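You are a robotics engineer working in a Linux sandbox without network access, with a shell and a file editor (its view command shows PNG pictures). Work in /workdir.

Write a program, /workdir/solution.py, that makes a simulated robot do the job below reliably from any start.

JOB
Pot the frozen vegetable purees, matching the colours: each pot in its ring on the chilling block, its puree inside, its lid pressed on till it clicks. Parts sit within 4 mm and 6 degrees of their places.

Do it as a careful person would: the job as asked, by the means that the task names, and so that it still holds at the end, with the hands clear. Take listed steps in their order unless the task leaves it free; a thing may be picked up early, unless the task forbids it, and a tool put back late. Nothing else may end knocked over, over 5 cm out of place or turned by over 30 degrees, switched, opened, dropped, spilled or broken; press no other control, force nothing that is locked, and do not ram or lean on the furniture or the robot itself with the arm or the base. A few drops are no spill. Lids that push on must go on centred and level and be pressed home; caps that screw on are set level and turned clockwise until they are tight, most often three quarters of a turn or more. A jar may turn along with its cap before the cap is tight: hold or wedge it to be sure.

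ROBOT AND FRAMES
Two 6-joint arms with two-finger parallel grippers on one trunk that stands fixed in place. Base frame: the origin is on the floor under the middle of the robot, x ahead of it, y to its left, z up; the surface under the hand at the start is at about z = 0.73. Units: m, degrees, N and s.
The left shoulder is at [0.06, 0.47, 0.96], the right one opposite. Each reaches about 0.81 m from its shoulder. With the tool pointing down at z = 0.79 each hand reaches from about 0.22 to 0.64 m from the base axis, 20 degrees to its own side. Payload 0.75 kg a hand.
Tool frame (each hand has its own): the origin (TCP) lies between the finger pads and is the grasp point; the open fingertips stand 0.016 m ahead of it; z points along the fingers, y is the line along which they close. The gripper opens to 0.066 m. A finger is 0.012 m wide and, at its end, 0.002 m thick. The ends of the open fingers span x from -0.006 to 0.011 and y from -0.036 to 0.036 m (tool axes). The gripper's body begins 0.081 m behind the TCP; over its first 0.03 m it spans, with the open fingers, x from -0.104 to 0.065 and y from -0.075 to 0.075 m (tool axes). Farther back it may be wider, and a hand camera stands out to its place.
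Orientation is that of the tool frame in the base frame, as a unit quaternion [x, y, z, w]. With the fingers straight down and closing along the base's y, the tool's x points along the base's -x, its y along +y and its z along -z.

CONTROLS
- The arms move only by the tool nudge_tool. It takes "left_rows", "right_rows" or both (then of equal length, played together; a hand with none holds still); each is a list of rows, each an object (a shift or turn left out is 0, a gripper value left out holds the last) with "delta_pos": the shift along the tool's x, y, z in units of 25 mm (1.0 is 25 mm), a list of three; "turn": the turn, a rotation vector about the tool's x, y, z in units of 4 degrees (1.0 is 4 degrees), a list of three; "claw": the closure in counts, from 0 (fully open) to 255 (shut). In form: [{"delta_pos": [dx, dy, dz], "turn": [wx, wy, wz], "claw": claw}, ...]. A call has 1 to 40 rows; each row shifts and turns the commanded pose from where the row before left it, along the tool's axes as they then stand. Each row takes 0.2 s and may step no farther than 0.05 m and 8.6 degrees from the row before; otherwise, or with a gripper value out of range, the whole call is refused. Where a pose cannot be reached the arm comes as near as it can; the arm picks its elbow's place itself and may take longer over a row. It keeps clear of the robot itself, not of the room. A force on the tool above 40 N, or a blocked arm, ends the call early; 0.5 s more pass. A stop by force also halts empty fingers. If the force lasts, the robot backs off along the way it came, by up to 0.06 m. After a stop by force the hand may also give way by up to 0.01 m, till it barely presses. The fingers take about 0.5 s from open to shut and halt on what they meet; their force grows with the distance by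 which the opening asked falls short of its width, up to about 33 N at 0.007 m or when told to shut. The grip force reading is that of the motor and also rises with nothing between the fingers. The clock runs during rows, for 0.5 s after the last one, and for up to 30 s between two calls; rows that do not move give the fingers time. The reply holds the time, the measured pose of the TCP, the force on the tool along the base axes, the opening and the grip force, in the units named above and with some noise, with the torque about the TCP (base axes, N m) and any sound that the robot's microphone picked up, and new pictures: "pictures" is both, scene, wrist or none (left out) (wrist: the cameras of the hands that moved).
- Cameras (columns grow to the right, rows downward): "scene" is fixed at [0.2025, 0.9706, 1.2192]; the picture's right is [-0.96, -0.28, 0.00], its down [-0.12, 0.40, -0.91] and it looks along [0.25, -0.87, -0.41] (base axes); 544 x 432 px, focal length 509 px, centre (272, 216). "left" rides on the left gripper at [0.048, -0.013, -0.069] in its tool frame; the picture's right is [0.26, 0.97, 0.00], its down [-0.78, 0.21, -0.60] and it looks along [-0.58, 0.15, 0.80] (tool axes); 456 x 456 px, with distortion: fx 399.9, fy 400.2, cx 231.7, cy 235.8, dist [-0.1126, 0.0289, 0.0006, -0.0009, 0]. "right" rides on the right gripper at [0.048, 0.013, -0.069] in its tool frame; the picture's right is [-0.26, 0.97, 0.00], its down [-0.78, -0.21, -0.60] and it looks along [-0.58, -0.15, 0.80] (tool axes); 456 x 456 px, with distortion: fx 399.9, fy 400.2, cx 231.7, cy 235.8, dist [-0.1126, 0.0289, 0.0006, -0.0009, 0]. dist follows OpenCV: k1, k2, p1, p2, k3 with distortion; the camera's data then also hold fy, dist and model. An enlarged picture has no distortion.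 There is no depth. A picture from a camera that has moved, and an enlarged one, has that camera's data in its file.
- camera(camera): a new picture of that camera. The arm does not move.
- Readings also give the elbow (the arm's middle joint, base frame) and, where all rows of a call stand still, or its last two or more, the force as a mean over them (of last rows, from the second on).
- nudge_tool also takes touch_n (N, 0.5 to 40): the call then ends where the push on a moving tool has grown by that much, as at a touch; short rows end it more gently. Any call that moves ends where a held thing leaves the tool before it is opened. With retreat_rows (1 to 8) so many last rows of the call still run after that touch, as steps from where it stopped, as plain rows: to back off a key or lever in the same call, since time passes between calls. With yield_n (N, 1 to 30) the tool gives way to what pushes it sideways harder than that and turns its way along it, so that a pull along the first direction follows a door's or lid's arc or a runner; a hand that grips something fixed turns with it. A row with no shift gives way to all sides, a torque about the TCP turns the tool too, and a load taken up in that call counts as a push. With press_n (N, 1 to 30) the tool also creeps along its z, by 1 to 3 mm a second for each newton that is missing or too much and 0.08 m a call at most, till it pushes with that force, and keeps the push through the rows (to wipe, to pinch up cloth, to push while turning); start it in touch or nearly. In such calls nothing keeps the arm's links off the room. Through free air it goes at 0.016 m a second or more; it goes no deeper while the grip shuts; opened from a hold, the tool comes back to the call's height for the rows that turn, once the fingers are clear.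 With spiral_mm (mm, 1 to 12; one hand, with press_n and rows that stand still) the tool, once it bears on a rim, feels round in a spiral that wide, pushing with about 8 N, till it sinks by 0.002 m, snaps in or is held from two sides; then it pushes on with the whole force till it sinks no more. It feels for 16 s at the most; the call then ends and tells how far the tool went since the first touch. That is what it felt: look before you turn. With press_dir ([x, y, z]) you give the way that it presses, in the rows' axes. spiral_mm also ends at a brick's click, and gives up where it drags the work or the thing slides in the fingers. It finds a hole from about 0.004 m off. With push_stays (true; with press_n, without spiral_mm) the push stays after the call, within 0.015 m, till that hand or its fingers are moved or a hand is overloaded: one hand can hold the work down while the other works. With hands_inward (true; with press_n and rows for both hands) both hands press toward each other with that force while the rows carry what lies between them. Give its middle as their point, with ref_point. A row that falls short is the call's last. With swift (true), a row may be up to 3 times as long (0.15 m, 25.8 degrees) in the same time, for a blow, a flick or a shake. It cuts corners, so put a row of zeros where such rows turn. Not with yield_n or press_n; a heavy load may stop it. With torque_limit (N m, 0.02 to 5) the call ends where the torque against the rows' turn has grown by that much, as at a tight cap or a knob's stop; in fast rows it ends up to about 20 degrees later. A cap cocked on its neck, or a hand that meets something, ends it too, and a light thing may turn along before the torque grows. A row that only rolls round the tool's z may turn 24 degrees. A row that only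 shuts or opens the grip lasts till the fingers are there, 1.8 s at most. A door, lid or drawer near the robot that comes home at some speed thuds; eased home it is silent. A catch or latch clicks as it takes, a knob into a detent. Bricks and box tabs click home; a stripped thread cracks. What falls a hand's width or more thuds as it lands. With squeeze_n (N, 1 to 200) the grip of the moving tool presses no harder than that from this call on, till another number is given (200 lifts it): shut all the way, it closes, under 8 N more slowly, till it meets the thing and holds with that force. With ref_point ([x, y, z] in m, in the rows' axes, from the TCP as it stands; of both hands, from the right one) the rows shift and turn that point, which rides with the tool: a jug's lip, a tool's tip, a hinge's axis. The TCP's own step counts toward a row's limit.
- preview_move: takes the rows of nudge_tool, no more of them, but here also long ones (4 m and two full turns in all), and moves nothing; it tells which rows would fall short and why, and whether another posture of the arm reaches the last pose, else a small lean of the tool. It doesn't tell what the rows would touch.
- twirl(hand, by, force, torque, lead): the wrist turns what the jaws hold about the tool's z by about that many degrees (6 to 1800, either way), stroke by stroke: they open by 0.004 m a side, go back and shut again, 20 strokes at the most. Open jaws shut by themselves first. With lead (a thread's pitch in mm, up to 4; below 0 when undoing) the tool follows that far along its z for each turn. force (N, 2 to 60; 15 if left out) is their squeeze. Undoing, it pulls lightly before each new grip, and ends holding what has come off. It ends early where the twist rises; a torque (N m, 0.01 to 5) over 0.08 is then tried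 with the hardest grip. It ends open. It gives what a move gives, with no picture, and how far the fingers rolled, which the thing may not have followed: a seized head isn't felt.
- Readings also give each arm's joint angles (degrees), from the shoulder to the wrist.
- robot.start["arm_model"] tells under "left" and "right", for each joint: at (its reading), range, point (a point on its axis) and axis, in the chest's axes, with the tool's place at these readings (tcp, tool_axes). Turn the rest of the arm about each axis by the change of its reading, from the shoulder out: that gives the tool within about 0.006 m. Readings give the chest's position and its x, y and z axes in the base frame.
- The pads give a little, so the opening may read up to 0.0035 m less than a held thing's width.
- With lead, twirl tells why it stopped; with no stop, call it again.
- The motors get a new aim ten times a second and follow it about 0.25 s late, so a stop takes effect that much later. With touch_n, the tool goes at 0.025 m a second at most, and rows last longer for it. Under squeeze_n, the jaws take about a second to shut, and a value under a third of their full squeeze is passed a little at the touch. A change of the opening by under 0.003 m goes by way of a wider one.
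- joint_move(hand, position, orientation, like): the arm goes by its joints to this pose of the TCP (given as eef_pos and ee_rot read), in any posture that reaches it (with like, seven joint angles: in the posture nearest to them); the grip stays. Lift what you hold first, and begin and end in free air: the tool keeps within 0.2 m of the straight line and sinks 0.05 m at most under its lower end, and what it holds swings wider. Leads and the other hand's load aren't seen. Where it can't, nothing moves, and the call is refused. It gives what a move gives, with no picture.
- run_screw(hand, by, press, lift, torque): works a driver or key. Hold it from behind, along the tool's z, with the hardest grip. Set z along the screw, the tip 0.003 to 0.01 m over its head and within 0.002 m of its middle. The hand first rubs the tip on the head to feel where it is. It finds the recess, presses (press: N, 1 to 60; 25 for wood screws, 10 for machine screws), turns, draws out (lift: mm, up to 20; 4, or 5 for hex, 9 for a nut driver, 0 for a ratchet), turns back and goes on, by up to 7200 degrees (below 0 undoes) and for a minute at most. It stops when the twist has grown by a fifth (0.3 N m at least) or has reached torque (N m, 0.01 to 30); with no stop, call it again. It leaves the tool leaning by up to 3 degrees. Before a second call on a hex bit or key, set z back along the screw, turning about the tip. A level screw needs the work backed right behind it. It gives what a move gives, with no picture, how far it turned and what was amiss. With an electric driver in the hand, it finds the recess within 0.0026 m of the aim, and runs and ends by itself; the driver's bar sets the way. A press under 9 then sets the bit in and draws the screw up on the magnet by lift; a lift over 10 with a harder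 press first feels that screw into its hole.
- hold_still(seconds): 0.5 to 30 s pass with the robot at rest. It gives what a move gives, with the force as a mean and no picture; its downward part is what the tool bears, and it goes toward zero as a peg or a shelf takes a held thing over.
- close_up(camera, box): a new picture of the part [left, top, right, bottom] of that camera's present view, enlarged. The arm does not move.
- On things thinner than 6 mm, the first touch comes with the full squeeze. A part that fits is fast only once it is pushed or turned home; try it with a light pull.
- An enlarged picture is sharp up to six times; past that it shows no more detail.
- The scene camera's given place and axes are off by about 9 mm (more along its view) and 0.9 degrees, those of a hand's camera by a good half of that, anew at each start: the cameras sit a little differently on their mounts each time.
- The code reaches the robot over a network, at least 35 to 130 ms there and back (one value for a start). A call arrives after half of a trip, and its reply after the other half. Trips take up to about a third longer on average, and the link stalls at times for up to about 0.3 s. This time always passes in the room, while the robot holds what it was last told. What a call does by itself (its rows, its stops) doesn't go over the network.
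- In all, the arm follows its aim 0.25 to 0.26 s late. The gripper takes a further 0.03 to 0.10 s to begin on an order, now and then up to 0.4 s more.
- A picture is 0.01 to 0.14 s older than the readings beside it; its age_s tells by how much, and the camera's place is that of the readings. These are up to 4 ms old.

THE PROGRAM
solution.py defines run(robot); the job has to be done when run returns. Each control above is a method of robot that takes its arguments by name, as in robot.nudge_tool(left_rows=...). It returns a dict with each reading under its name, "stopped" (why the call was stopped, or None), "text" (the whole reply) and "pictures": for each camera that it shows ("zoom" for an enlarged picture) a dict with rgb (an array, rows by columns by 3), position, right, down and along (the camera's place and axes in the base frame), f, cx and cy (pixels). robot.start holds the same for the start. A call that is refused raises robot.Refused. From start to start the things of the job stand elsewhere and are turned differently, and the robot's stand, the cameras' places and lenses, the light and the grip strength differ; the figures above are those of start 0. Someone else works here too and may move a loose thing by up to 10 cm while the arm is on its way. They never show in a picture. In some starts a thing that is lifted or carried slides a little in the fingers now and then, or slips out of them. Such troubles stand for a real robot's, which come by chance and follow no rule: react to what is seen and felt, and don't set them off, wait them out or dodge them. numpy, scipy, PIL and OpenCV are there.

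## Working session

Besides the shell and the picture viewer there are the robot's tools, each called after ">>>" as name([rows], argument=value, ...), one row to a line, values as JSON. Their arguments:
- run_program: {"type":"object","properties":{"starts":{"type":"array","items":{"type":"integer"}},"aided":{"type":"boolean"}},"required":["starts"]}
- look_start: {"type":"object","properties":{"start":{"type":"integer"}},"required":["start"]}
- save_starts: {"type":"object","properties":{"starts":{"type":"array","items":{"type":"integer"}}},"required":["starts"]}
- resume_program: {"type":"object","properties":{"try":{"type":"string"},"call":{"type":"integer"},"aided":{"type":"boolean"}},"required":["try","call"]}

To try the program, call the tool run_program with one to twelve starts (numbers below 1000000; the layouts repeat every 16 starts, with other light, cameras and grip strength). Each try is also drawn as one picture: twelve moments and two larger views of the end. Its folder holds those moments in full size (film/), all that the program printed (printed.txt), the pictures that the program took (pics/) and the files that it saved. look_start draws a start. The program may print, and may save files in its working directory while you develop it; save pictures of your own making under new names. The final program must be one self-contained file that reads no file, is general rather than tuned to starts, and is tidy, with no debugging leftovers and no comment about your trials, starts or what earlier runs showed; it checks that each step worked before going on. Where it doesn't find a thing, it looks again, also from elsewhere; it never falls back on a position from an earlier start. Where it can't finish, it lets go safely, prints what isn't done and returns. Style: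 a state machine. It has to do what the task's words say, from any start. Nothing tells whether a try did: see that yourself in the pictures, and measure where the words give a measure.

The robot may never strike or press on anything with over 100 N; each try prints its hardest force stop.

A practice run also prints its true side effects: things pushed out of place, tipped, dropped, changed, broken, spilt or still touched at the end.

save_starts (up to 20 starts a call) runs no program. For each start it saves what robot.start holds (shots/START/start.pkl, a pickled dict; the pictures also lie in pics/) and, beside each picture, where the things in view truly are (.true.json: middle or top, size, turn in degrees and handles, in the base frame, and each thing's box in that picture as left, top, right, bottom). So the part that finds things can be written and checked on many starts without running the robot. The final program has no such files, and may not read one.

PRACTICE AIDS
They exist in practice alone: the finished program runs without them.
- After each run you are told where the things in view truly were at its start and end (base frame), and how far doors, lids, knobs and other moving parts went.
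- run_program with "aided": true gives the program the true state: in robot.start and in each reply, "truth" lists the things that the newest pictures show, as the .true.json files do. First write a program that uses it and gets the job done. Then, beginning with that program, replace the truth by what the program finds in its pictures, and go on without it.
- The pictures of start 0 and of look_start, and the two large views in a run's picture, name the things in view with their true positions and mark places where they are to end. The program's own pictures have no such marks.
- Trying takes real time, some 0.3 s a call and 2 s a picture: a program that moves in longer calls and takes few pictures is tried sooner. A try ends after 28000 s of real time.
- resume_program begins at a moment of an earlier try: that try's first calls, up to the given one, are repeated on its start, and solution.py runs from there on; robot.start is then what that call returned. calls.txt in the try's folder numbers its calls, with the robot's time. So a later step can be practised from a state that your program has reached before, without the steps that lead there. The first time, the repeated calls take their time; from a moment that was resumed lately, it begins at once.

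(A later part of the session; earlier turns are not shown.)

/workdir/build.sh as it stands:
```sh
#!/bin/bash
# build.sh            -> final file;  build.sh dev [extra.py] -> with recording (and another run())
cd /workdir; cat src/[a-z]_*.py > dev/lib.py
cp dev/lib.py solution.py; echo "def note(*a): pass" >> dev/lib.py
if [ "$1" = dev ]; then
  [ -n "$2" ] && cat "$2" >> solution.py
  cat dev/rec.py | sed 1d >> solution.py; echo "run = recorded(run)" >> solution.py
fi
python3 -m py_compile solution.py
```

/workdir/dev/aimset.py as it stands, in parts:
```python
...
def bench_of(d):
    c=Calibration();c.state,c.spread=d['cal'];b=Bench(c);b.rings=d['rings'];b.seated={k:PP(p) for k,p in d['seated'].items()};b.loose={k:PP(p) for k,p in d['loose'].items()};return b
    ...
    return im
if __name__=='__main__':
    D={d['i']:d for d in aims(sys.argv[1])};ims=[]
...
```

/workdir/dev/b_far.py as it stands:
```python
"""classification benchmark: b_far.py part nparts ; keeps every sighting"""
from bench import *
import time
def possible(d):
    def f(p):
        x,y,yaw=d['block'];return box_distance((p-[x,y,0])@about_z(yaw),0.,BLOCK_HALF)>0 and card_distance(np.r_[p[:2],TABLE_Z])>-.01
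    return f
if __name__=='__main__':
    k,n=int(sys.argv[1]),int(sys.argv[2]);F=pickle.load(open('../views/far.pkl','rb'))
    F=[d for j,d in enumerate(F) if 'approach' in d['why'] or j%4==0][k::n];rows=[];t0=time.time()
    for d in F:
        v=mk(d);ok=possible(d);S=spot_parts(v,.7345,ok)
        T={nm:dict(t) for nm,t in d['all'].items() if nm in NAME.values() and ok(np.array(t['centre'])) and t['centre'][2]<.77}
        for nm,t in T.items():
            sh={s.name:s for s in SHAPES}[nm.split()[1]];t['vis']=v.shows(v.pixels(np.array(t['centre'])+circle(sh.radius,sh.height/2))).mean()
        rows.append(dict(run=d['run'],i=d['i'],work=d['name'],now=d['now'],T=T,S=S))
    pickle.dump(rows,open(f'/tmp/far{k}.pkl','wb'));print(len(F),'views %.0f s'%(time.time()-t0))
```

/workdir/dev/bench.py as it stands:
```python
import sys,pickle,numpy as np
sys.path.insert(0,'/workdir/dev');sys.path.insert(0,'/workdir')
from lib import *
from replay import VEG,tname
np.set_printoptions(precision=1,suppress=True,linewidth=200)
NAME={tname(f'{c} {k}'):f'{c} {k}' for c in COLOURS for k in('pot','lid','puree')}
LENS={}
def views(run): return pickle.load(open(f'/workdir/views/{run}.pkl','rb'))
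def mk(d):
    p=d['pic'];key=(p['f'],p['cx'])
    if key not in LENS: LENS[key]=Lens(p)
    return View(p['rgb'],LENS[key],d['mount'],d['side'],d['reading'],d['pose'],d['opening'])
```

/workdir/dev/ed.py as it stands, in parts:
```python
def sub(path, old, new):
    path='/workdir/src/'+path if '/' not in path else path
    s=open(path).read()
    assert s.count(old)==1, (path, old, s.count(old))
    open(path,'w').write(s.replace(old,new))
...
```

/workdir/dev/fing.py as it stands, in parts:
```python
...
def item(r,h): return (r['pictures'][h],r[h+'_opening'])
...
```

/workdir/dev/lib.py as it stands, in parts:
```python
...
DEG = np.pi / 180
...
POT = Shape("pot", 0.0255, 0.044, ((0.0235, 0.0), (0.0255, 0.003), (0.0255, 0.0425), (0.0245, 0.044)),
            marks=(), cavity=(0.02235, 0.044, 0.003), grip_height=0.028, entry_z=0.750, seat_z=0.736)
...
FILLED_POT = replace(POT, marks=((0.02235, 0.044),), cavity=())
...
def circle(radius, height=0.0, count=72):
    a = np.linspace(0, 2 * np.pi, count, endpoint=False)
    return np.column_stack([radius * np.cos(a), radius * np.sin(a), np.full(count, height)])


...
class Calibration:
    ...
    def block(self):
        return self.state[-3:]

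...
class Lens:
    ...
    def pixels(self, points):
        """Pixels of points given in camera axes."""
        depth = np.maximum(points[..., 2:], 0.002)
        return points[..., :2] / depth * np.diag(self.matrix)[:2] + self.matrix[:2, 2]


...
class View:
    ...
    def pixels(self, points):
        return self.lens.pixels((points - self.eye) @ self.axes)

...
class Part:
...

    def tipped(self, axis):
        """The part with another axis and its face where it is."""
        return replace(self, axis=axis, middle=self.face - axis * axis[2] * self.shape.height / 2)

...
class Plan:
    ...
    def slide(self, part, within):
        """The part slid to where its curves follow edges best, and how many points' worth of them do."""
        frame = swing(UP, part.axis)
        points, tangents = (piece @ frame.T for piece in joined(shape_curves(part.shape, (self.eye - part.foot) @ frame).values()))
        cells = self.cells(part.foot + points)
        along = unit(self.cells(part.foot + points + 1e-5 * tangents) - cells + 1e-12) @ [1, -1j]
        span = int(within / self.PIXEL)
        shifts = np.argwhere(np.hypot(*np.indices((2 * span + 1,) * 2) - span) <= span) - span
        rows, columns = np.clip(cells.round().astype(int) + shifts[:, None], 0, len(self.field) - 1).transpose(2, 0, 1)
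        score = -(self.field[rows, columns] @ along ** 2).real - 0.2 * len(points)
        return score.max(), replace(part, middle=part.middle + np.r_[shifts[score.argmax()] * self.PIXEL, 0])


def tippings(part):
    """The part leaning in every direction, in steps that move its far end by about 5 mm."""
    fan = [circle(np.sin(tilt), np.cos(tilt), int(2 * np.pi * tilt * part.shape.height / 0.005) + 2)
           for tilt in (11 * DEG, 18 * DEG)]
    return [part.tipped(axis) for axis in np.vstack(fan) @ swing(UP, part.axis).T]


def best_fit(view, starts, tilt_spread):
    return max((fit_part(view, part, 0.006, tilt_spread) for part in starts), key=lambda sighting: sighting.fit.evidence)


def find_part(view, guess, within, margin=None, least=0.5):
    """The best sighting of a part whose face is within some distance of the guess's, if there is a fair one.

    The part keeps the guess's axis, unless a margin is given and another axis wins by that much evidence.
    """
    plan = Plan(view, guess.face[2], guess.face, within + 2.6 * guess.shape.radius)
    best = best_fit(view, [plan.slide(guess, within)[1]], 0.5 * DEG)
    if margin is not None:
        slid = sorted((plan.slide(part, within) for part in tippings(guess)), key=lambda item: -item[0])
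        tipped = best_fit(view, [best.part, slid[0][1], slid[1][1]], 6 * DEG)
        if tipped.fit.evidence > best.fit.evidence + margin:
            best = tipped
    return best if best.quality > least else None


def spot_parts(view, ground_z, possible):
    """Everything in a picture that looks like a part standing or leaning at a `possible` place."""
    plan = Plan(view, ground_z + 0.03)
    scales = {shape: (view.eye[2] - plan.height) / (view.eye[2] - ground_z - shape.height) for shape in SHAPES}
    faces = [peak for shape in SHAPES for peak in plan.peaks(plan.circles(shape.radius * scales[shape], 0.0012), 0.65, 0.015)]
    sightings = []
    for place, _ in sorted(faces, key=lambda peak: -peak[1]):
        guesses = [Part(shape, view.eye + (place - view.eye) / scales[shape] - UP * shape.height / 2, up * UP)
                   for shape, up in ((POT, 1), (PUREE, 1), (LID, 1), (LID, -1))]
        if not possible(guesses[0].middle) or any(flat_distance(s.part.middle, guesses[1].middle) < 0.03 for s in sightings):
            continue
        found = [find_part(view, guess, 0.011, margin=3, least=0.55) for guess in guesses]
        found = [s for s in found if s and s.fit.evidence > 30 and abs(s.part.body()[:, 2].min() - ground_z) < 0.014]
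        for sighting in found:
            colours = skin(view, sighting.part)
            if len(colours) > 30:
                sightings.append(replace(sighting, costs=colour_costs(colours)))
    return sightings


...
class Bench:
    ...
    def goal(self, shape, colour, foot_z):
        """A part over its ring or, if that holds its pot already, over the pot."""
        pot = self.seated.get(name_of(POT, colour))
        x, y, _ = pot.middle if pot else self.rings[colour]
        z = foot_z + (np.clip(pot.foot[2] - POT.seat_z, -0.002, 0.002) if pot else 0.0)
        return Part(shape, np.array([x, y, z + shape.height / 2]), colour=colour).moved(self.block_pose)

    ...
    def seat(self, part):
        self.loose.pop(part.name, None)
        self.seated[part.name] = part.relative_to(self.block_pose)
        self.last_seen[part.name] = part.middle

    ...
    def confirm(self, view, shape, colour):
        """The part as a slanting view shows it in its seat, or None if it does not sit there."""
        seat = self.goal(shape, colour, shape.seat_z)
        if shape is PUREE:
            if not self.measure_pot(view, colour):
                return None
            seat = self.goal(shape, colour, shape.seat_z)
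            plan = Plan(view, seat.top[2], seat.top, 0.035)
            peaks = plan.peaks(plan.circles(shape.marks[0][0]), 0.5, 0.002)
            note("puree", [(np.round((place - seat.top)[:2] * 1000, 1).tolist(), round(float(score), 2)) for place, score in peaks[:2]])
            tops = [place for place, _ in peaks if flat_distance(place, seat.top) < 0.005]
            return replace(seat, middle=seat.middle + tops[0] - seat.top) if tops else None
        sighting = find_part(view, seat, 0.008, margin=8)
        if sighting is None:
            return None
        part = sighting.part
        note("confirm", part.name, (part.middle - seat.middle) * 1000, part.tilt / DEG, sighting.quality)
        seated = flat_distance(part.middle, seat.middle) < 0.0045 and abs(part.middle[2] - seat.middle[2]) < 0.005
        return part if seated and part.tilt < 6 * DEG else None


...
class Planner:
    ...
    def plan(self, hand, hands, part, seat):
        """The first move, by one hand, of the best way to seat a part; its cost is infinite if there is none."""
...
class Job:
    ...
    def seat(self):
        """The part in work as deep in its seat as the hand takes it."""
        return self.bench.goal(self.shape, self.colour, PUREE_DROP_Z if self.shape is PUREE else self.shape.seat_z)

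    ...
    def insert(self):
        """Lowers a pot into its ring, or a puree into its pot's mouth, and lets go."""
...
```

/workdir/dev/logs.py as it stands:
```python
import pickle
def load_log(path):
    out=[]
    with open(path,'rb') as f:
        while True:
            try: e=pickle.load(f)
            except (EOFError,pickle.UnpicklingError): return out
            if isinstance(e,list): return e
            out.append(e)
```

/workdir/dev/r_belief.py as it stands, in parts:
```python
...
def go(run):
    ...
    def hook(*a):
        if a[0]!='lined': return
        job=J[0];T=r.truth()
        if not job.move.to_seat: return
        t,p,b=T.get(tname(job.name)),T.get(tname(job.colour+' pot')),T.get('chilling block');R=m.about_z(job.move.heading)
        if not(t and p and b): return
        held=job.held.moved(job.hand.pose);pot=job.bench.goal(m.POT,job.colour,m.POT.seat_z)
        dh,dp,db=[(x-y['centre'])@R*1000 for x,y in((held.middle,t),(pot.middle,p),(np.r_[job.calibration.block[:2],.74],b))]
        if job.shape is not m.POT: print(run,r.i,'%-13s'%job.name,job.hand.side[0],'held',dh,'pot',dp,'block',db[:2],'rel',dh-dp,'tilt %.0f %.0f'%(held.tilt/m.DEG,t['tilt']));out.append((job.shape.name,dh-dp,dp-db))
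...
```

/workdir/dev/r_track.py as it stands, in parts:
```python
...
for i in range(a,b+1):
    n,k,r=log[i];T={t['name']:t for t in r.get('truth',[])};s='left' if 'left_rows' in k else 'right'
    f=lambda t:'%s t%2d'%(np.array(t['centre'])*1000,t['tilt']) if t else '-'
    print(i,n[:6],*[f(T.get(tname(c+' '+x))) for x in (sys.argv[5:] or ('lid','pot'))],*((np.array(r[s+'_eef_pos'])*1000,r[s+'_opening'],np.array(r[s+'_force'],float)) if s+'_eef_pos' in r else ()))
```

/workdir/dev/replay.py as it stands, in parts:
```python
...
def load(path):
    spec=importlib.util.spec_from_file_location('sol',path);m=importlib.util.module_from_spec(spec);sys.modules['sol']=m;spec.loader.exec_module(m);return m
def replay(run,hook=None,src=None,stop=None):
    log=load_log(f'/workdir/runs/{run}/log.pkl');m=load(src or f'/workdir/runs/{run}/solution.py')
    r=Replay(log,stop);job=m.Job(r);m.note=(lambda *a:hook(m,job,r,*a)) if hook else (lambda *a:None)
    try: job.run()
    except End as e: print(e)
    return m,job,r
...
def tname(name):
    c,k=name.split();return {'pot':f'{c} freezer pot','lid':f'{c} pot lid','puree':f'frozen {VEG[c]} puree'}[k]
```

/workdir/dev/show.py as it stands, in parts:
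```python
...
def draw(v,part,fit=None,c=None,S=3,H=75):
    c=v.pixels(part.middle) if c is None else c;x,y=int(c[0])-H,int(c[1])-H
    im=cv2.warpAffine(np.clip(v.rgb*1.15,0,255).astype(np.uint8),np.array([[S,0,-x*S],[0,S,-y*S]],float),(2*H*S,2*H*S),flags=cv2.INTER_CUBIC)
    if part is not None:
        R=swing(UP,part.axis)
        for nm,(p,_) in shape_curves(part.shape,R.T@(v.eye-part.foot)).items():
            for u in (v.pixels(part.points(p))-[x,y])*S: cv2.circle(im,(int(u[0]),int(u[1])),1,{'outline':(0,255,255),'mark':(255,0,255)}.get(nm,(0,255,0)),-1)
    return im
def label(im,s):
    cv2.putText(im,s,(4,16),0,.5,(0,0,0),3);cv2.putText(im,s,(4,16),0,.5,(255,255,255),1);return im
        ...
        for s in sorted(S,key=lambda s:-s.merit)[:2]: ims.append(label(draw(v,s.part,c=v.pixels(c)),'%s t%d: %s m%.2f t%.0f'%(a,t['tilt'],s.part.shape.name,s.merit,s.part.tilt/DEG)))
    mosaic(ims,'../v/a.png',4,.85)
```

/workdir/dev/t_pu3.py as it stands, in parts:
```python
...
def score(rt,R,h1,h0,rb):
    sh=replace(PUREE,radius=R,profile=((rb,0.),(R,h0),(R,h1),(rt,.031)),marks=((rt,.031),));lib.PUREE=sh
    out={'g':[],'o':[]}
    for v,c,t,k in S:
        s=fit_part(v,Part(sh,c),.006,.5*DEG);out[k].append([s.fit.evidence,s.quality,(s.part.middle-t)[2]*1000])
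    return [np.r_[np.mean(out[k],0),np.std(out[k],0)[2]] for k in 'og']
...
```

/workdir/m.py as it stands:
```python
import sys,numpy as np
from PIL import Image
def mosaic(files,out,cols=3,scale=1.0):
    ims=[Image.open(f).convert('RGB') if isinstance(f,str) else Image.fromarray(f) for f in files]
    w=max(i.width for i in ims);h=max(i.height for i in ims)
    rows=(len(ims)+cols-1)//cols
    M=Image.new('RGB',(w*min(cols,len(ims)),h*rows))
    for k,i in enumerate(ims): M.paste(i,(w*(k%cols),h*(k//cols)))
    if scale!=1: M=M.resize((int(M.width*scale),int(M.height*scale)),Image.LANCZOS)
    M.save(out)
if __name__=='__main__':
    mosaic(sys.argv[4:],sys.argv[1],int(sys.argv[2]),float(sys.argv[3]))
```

```bash
cd /workdir/runs; grep -n "left the tool\|left the fingers\|does not show between" 0{14,16,17,18,20,21}_*/notes.txt | cut -c1-110 | grep -v 014_start7; for r in 018_start* 020_start*; do grep -A6 "left the tool" $r/notes.txt | cut -c1-150 | sed "s/^/$r /"; done
```

```text
014_start0/notes.txt:227:[527] !!! purple puree, grasp: the part has left the fingers
014_start0/notes.txt:367:[780] !!! orange lid, set_down: stopped in row 3 (left hand): the held thing left the
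016_start0/notes.txt:168:[322] !!! purple puree, grasp: the part has left the fingers
016_start0/notes.txt:175:[339] !!! purple puree, aim: the part does not show between the fingers
016_start11/notes.txt:134:[252] !!! orange puree, aim: the part does not show between the fingers
016_start12/notes.txt:161:[380] !!! purple puree, grasp: stopped in row 8 (left hand): the held thing left the
016_start12/notes.txt:196:[447] !!! yellow puree, grasp: the part has left the fingers
016_start12/notes.txt:201:[459] !!! yellow puree, grasp: stopped in row 8 (left hand): the held thing left the
016_start3/notes.txt:77:[154] !!! white pot, aim: stopped in row 6 (left hand): the held thing left the tool; 
020_start45/notes.txt:171:[299] !!! white puree, carry: stopped in row 8 (right hand): the held thing left the
020_start45 [299] !!! white puree, carry: stopped in row 8 (right hand): the held thing left the tool; the commanded pose is now the measured one
020_start45 [315] plan white puree [ 0.582 -0.128  0.74 ] [-1.   2.6 -4.4] tilt 0.00 right 0.05 lean 26.00 65.22 True
020_start45 [317]   hover [-1.7 -2.  -6.5] 0.66
020_start45 [319]   steps 2
020_start45 [320]   down [1.4 0.3 2. ] [ 28.1  56.3  62.8  23.3  42.8 129.7]
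020_start45 [323]   hold [ 0.1 -2.  -3. ] 0.01 0.96
020_start45 [325]   hold [ 0.5 -0.  -1.5] 0.09 0.77
```

```bash
cd /workdir/dev; cat > r_drop.py <<'E'
"""r_drop.py RUN 'name' call : truth of a part around a call"""
from replay import *
for a in sys.argv[1:]:
    run,name,i=a.split(':');i=int(i);name=name.replace('_',' ')
    log=load_log(f'/workdir/runs/{run}/log.pkl');print(run,name);last=None
    for j in range(i-5,min(i+40,len(log))):
        n,k,r=log[j]
        if isinstance(r,str): continue
        T={t['name']:t for t in r.get('truth',[])};t=T.get(tname(name));s='left' if 'left_rows' in k else 'right'
        cur=t and (tuple(t['centre']),t['tilt'])
        if cur!=last or j<=i: print('  ',j,n[:6],r.get('time'),cur,r.get(s+'_eef_pos'),r.get(s+'_opening'),r.get('heard'))
        last=cur
        if j>i+3 and t and t['centre'][2]>.8: break
E
python3 r_drop.py 016_start0:purple_puree:322 016_start12:purple_puree:380 016_start12:yellow_puree:447 016_start3:white_pot:154 020_start45:white_puree:299 | cut -c1-170
```

```text
016_start0 purple puree
   317 nudge_ 613.1 ((0.323, 0.006, 0.745), 0) [0.3292, -0.0025, 0.7851] 0.0659 None
   318 nudge_ 614.1 ((0.323, 0.006, 0.745), 0) [0.3277, -0.007, 0.7799] 0.0659 None
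   319 nudge_ 615.5 ((0.323, 0.006, 0.745), 0) [0.3301, -0.0045, 0.7666] 0.0659 None
   320 nudge_ 616.5 ((0.323, 0.006, 0.745), 0) [0.3297, -0.004, 0.7643] 0.0659 None
   321 nudge_ 617.8 ((0.324, 0.007, 0.746), 0) [0.3294, -0.0037, 0.7643] 0.0374 None
   322 nudge_ 620.0 ((0.296, 0.006, 0.745), 0) [0.327, -0.0061, 0.8448] 0.0 None
   333 nudge_ 635.6 ((0.299, 0.009, 0.746), 1) [0.3068, 0.0004, 0.768] 0.0374 None
   334 nudge_ 637.8 ((0.298, 0.006, 0.825), 0) [0.3045, -0.0017, 0.8477] 0.0374 None
016_start12 purple puree
   375 nudge_ 670.4 ((0.314, 0.47, 0.745), 0) [0.3183, 0.4782, 0.7833] 0.0656 None
   376 nudge_ 671.4 ((0.314, 0.47, 0.745), 0) [0.3175, 0.4787, 0.7831] 0.0656 None
   377 nudge_ 673.0 ((0.314, 0.47, 0.745), 0) [0.3214, 0.4797, 0.7675] 0.0656 None
   378 nudge_ 674.0 ((0.314, 0.47, 0.745), 0) [0.3201, 0.4799, 0.7647] 0.0656 None
   379 nudge_ 675.7 ((0.317, 0.469, 0.746), 0) [0.3194, 0.4798, 0.7647] 0.0376 None
   380 nudge_ 678.0 ((0.321, 0.469, 0.745), 0) [0.3184, 0.4776, 0.8466] 0.0 None
   395 nudge_ 699.5 ((0.326, 0.47, 0.746), 0) [0.3265, 0.4824, 0.7653] 0.0372 None
   396 nudge_ 701.7 ((0.322, 0.468, 0.827), 0) [0.3222, 0.4801, 0.8465] 0.0372 None
016_start12 yellow puree
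   442 camera None ((0.444, 0.316, 0.754), 0) None None None
   443 nudge_ 807.1 ((0.444, 0.316, 0.754), 0) [0.4453, 0.3247, 0.7925] 0.066 None
   444 nudge_ 808.1 ((0.444, 0.316, 0.754), 0) [0.442, 0.3247, 0.7878] 0.066 None
   445 nudge_ 809.5 ((0.444, 0.316, 0.754), 0) [0.4445, 0.3245, 0.772] 0.066 None
   446 nudge_ 810.9 ((0.445, 0.317, 0.754), 0) [0.4447, 0.3249, 0.7719] 0.0376 None
   447 nudge_ 813.1 ((0.446, 0.316, 0.754), 0) [0.4424, 0.3247, 0.8457] 0.0 None
   458 nudge_ 828.6 ((0.448, 0.315, 0.755), 0) [0.452, 0.3242, 0.7719] 0.0376 None
   459 nudge_ 831.3 ((0.446, 0.315, 0.754), 0) [0.449, 0.3234, 0.8462] 0.0 None
   470 nudge_ 846.2 ((0.445, 0.315, 0.755), 0) [0.4517, 0.3205, 0.7717] 0.0372 None
   471 nudge_ 848.4 ((0.446, 0.316, 0.831), 0) [0.4522, 0.3218, 0.848] 0.0372 None
016_start3 white pot
   149 nudge_ 291.4 ((0.78, 0.426, 0.752), 1) [0.7707, 0.4227, 0.7709] 0.0485 None
   150 nudge_ 293.6 ((0.778, 0.425, 0.826), 1) [0.7685, 0.4214, 0.8448] 0.0485 None
   151 camera None ((0.778, 0.425, 0.826), 1) None None None
   152 nudge_ 299.1 ((0.484, 0.0, 0.833), 1) [0.476, 0.0001, 0.8548] 0.0485 None
   153 camera None ((0.484, 0.0, 0.833), 1) None None None
   154 nudge_ 301.6 ((0.484, -0.001, 0.758), 0) [0.4771, -0.0038, 0.8044] 0.0 None
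020_start45 white puree
   294 nudge_ 529.9 ((0.536, -0.21, 0.754), 0) [0.5329, -0.2152, 0.7703] 0.066 None
   295 nudge_ 530.9 ((0.536, -0.21, 0.754), 0) [0.5337, -0.2156, 0.7694] 0.066 None
   296 nudge_ 532.6 ((0.536, -0.211, 0.754), 0) [0.5346, -0.2161, 0.7695] 0.0372 None
   297 nudge_ 534.5 ((0.532, -0.213, 0.825), 1) [0.5308, -0.2182, 0.8396] 0.0372 None
   298 camera None ((0.532, -0.213, 0.825), 1) None None None
   299 nudge_ 537.3 ((0.579, -0.128, 0.745), 180) [0.4671, -0.072, 0.8442] 0.0 None
   321 nudge_ 568.4 ((0.578, -0.128, 0.746), 180) [0.5756, -0.1344, 0.751] 0.0374 None
   322 nudge_ 570.7 ((0.576, -0.13, 0.833), 179) [0.573, -0.1371, 0.8383] 0.0372 None
```

```bash
cd /workdir/dev; cat > t_conf.py <<'E'
from aimset import *
import glob
def confs(pat='*'): return [d for f in sorted(glob.glob(f'/workdir/views/conf_{pat}.pkl')) for d in pickle.load(open(f,'rb'))]
def true_in_block(d,b,name):
    """the true middle of a thing, in the frame of the believed block"""
    t,k=d['truth'].get(tname(name)),d['truth'].get('chilling block')
    if not(t and k): return None
    return np.array(t['centre'])+np.r_[b.calibration.block[:2]-k['centre'][:2],0]
if __name__=='__main__':
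    O=[]
    for d in confs():
        if d['shape']!='puree': continue
        v=mk(d);b=bench_of(d);t=true_in_block(d,b,d['colour']+' pot')
        if t is None: continue
        known=b.goal(POT,d['colour'],POT.seat_z);s=find_part(v,replace(known,shape=FILLED_POT),.005,least=0)
        O.append(np.r_[(s.part.middle-t)*1000,(known.middle-t)[:2]*1000,s.quality])
        if np.hypot(*O[-1][:2])>1.5 or s.quality<.75: print(d['run'],d['i'],d['colour'],O[-1],s.fit.support,s.fit.evidence)
    O=np.array(O);print(len(O),O.mean(0),O.std(0))
E
python3 t_conf.py; ls ../views | grep -c conf
```

```text
016_start0 309 orange [-0.9  1.4  1.3  0.3  0.7  0.9] {'outline': np.float64(0.9), 'mark': np.float64(1.0)} 85.19385356180008
016_start0 353 purple [ 2.9 -2.5  2.4  0.5  0.6  0.4] {'outline': np.float64(0.4111111111111111), 'mark': np.float64(0.38571428571428573)} 2.1193621257908575
016_start11 240 green [-0.4 -3.2  1.3 -0.2  1.4  0.5] {'outline': np.float64(0.5113636363636364), 'mark': np.float64(0.4142857142857143)} 17.085586304430894
016_start13 258 orange [-0.8  0.2  1.3 -0.4  0.4  0.7] {'outline': np.float64(0.4888888888888889), 'mark': np.float64(1.0)} 59.02087601518886
016_start14 275 red [-0.6 -1.6  0.6 -0.5 -1.5  0.9] {'outline': np.float64(0.7555555555555555), 'mark': np.float64(1.0)} 73.94368689188912
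016_start14 301 green [ 0.  -1.6  1.6  0.  -0.8  0.9] {'outline': np.float64(0.7666666666666667), 'mark': np.float64(1.0)} 75.47217208998421
016_start14 346 orange [ 1.7 -0.4  1.4  2.1 -0.7  0.9] {'outline': np.float64(0.8777777777777778), 'mark': np.float64(1.0)} 81.74842762134291
42 [ 0.  -0.2  1.   0.   0.   0.9] [0.8 0.9 0.6 0.9 0.9 0.1]
7
```

```bash
cd /workdir/dev; cat > t_conf2.py <<'E'
from t_conf import *
from show import draw,label
D={(d['run'],d['i']):d for d in confs()};ims=[]
for a in sys.argv[1:]:
    r,i=a.split(':');d=D[r,int(i)];v=mk(d);b=bench_of(d);known=replace(b.goal(POT,d['colour'],POT.seat_z),shape=FILLED_POT);s=find_part(v,known,.005,least=0)
    ims+=[label(draw(v,None,c=v.pixels(known.top)),a),label(draw(v,s.part,c=v.pixels(known.top)),'%.2f'%s.quality)]
mosaic(ims,'../v/a.png',4,1)
E
python3 t_conf2.py 016_start0:353 016_start11:240 016_start13:258 016_start14:346
```

```text
(no output)
```

View /workdir/v/a.png

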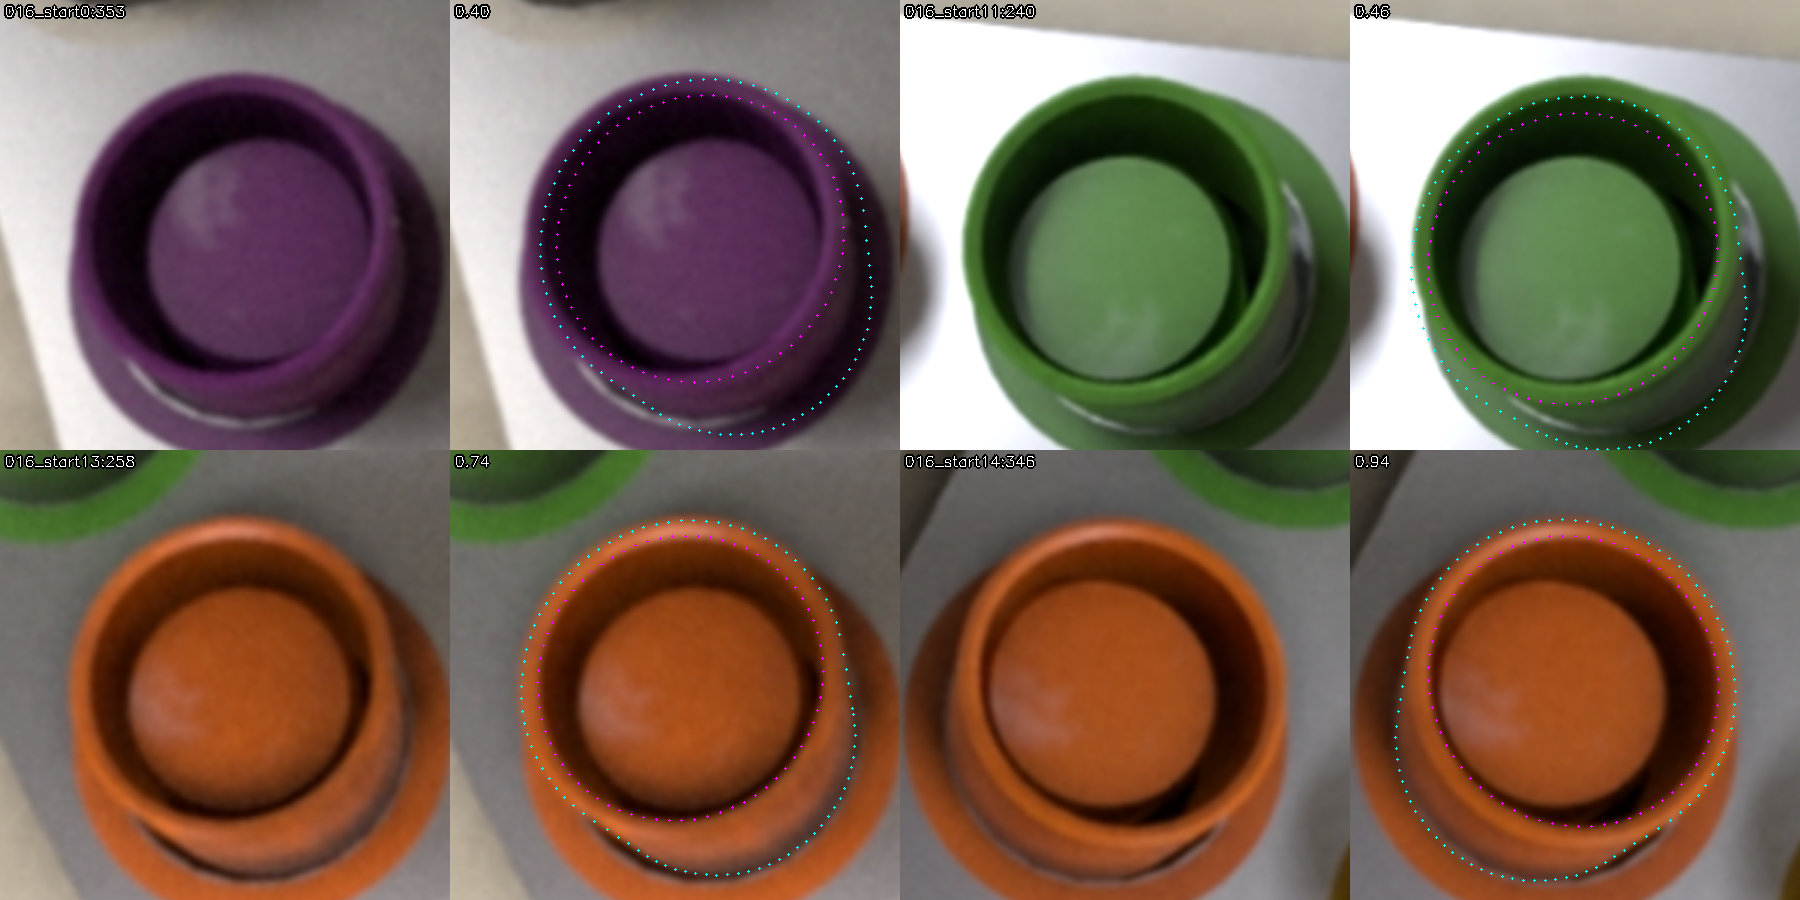

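```bash
cd /workdir; cat dev/ed.py; python3 - <<'E'
import sys;sys.path.insert(0,'dev')
from ed import *
sub(C,'''def find_part(view, guess, within, margin=None, least=0.5):''','''def find_part(view, guess, within, margin=None, least=0.5, retries=6):''')
sub(C,'''    best = best_fit(view, [plan.slide(guess, within)[1]], 0.5 * DEG)
''','''    slid = plan.slide(guess, within)[1]
    best = best_fit(view, [slid], 0.5 * DEG)
    if best.quality < 0.8 and retries:  # it may have caught on the wrong side of a thin wall
        best = best_fit(view, [slid, *(slid.shifted(shift) for shift in circle(0.0025, count=retries))], 0.5 * DEG)
''')
sub(C,'''        slid = sorted((plan.slide(part, within) for part in tippings(guess)), key=lambda item: -item[0])
        tipped = best_fit(view, [best.part, slid[0][1], slid[1][1]], 6 * DEG)''','''        ranked = sorted((plan.slide(part, within) for part in tippings(guess)), key=lambda item: -item[0])
        tipped = best_fit(view, [best.part, ranked[0][1], ranked[1][1]], 6 * DEG)''')
sub(C,'''    def tipped(self, axis):''','''    def shifted(self, shift):
        return replace(self, middle=self.middle + shift)

    def tipped(self, axis):''')
sub(C,'''replace(part, middle=part.middle + np.r_[shifts[score.argmax()] * self.PIXEL, 0])''','''part.shifted(np.r_[shifts[score.argmax()] * self.PIXEL, 0])''')
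sub(C,'''margin=3, least=0.55) for guess in guesses]''','''margin=3, least=0.55, retries=0) for guess in guesses]''')
sub(E,'''return replace(seat, middle=seat.middle + tops[0] - seat.top) if tops''','''return seat.shifted(tops[0] - seat.top) if tops''')
E
./build.sh dev; cd dev; python3 t_conf.py
```

```text
def sub(path, old, new):
    path='/workdir/src/'+path if '/' not in path else path
    s=open(path).read()
    assert s.count(old)==1, (path, old, s.count(old))
    open(path,'w').write(s.replace(old,new))
def between(path, a, b, new):
    path='/workdir/src/'+path if '/' not in path else path
    s=open(path).read()
    i=s.index(a); j=s.index(b,i) if b else len(s)
    open(path,'w').write(s[:i]+new+s[j:])
A,B,C,D,E,F,G='a_base.py b_view.py c_scene.py d_hand.py e_bench.py f_plan.py g_job.py'.split()
016_start0 309 orange [-0.9  1.4  1.3  0.3  0.7  0.9] {'outline': np.float64(0.9), 'mark': np.float64(1.0)} 85.19385356180008
016_start14 275 red [-0.6 -1.6  0.6 -0.5 -1.5  0.9] {'outline': np.float64(0.7555555555555555), 'mark': np.float64(1.0)} 73.94368689188912
016_start14 301 green [ 0.  -1.6  1.6  0.  -0.8  0.9] {'outline': np.float64(0.7666666666666667), 'mark': np.float64(1.0)} 75.47217208998421
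016_start14 346 orange [ 1.7 -0.4  1.4  2.1 -0.7  0.9] {'outline': np.float64(0.8777777777777778), 'mark': np.float64(1.0)} 81.74842762134291
48 [ 0.  -0.   1.   0.2  0.1  0.9] [0.7 0.6 0.5 0.9 0.9 0. ]
```

```bash
cd /workdir/dev; cat r_trials.py; cat x_press.py | head -90; cat /tmp/bash_jobs.1000/1277581fd268/stdout | tail -14
```

```text
import json,glob,sys,numpy as np
np.set_printoptions(precision=1,suppress=True,linewidth=220,formatter={'float':lambda x:'%4.1f'%x})
T=[dict(json.loads(l),run=f.split('/')[-2][9:]) for f in sorted(glob.glob('/workdir/runs/%s*/trials.txt'%sys.argv[1])) for l in open(f)]
for t in T:
    t['fin']=[s for s in t['steps'] if s[0] in('start','down','in','sweep')][-1]
def show(t):
    print(t['run'],t['n'],t['colour'][:3],t['k'],'e%.0f lean %.0f turn %.0f'%(t['elbow'],t['lean'],t['turn']),'ok',t['ok'],'piv %.0f'%t.get('pivot',0),t.get('share',''),t.get('clicked2',''))
    for tag,m,s,f in t['steps']: print('    %-7s'%tag,np.array(m),np.array(s[:5]),np.array(s[5:])-t['steps'][0][2][5:],np.array(f,float))
if __name__=='__main__':
  for key in sorted({t['k'] for t in T}):
    A=[t for t in T if t['k']==key];G=[t for t in A if t['ok']]
    print(key,'n',len(A),'ok',len(G),'clicked',sum(t['clicked'] for t in A),'dt %.1f'%np.mean([t['dt'] for t in A]),'fin',np.mean([t['fin'][1] for t in G],0),np.std([t['fin'][1] for t in G],0),'pivot>7:',sum(t.get('pivot',0)>7 for t in A),'snap',sum(t.get('clicked2',0) for t in A),'/',sum('clicked2' in t for t in A))
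  if len(sys.argv)>2:
    for t in T:
        if eval(sys.argv[2]): show(t)
MOST_SETBACKS=40
import json
VARIANTS=[(0,0,'inch'),(5,.0025,'inch'),(8,.003,'inch'),(5,.003,'sweep'),(8,.003,'sweep'),(6,.003,'both')]
RNG=np.random.default_rng();COUNT=Counter();ORDER=[];TRIALS=4
def truth(job): return {t['name']:t for t in job.hand.reply.get('truth',[])}
def true_pot(job):
    T=truth(job);p,b=T.get(job.colour+' freezer pot'),T.get('chilling block')
    if p and b:
        pot=job.bench.seated[job.colour+' pot'];d=(np.array(p['centre'])-b['centre'])@job.bench.block_pose[1]
        return pot,d
    return None,None
_aim,_carry=Job.aim,Job.carry
BIAS={}
def carry(job):
    global LID_DIP
    if job.shape is LID and job.move.to_seat:
        if not ORDER: ORDER.extend(RNG.permutation(len(VARIANTS)))
        job.variant=VARIANTS[ORDER.pop()];LID_DIP=job.variant[0]*DEG
    return _carry(job)
def aim(job):
    if job.shape is not LID or not job.move.to_seat: return _aim(job)
    hand=job.hand;al,b,mode=job.variant
    job.calibration.loosen_block();job.take_aim()
    pot,d=true_pot(job)
    if pot is not None:
        off=BIAS.setdefault(job.colour,pot.middle-d);pot.middle=np.r_[(d+off)[:2],pot.middle[2]]
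    low=LID.radius*np.sin(LID_DIP)
    hand.glide(job.pose_over_goal(LID.entry_z+low+0.011,-b));job.take_aim()
    hand.line_up(job.pose_over_goal(LID.entry_z+low+0.003,-b),0.0012,job.held.foot)
    return State.PRESS
def press(job):
    global LID_DIP
    hand=job.hand;al,b,mode=job.variant;COUNT[job.colour]+=1;last=COUNT[job.colour]>=TRIALS
    R=about_z(job.move.heading);ahead=R[:,0]
    off=lambda z=LID.entry_z,beyond=0.:hand.miss(job.pose_over_goal(z,beyond),job.held.foot)
    def st():
        T=truth(job);l,p,bl=T.get(job.colour+' pot lid'),T.get(job.colour+' freezer pot'),T.get('chilling block')
        return (list((np.array(l['centre'])-p['centre'])@R*1000)+[l['tilt']] if l and p else [np.nan]*4)+[p['tilt'] if p else np.nan]+(list(np.array(bl['centre'])@R*1000)[:2] if bl else [np.nan]*2)
    steps=[]
    def rec(tag): steps.append((tag,list(off()@R*1000),st(),hand.reply[hand.side+'_force']))
    row=dict(k='%d %s'%(al,mode),b=b,last=last,elbow=hand.joints[2]/DEG,colour=job.colour,side=hand.side,lean=angle_between(job.held.axis,-UP)/DEG,turn=(job.move.heading-bearing(hand.side,hand.pose[0]))/DEG,steps=steps);t0=hand.reply['time']
    rec('start');clicked=False;Z=np.zeros(3)
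    if mode!='sweep' and al:
        for _ in range(3):
            miss=off(LID.entry_z-0.003,-b)
            if miss[2]<0.004: break
            hand.inch(miss);rec('down')
    if mode=='inch':
        for _ in range(6):
            miss=off(LID.entry_z-0.009,0.0007*bool(al))
            if miss[2]<0.0045: break
            hand.inch(np.r_[miss[:2],min(miss[2],0.006)]);rec('in')
    else:
        clicked=hand.push(3,[Z]*(4 if mode=='sweep' else 1)+[ahead*0.001]*4+[Z]*6);rec('sweep')
    m=off();row.update(dt=hand.reply['time']-t0,n=REC[0].n,clicked=clicked);ok=m[2]<-0.003 and np.linalg.norm(m[:2])<0.0045
    row['ok']=bool(ok)
    if not clicked and last and ok:
        share=float(RNG.choice([0.0,0.5,1.0]));row['share']=share
        for force in (16,26):
            clicked=hand.push(force,share=share);rec('push%d'%force)
            if clicked: break
        row['clicked2']=clicked
    LID_DIP=6*DEG
    if clicked:
        hand.ease_off();rec('ease');job.bench.centre_pot(job.colour);job.bench.seat(job.seat)
        with suppress(Trouble):
            job.take_aim();rec('aim')
            for _ in range(4):
                miss=off()*[1,1,0]
                if np.linalg.norm(miss)<0.0008: break
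                hand.inch(miss);rec('centre')
        job.release();steps.append(('end',[0,0,0],st(),[0,0,0]));open('trials.txt','a').write(json.dumps(row)+'\n');return State.CHOOSE
    hand.glide(raised(hand.pose,0.035),0.006,learn=False)
    if off()[2]<0.02: hand.glide(raised(hand.pose,0.025),0.008,learn=False)
    hand.jump(raised(hand.pose,0.01));rec('up')
    before=job.held;job.check_hold();row['pivot']=angle_between(before.axis,job.held.axis)/DEG
    open('trials.txt','a').write(json.dumps(row)+'\n')
    if COUNT[job.colour]>9: job.snags=9;job.setbacks[job.name]=99;raise Trouble('enough')
    return State.CARRY
Job.aim,Job.press,Job.carry=aim,press,carry
import sys,pickle,numpy as np
sys.path.insert(0,'/workdir/dev');sys.path.insert(0,'/workdir')
from lib import *
from replay import VEG,tname
np.set_printoptions(precision=1,suppress=True,linewidth=200)
NAME={tname(f'{c} {k}'):f'{c} {k}' for c in COLOURS for k in('pot','lid','puree')}
LENS={}
def views(run): return pickle.load(open(f'/workdir/views/{run}.pkl','rb'))
def mk(d):
    p=d['pic'];key=(p['f'],p['cx'])
    if key not in LENS: LENS[key]=Lens(p)
    return View(p['rgb'],LENS[key],d['mount'],d['side'],d['reading'],d['pose'],d['opening'])
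```

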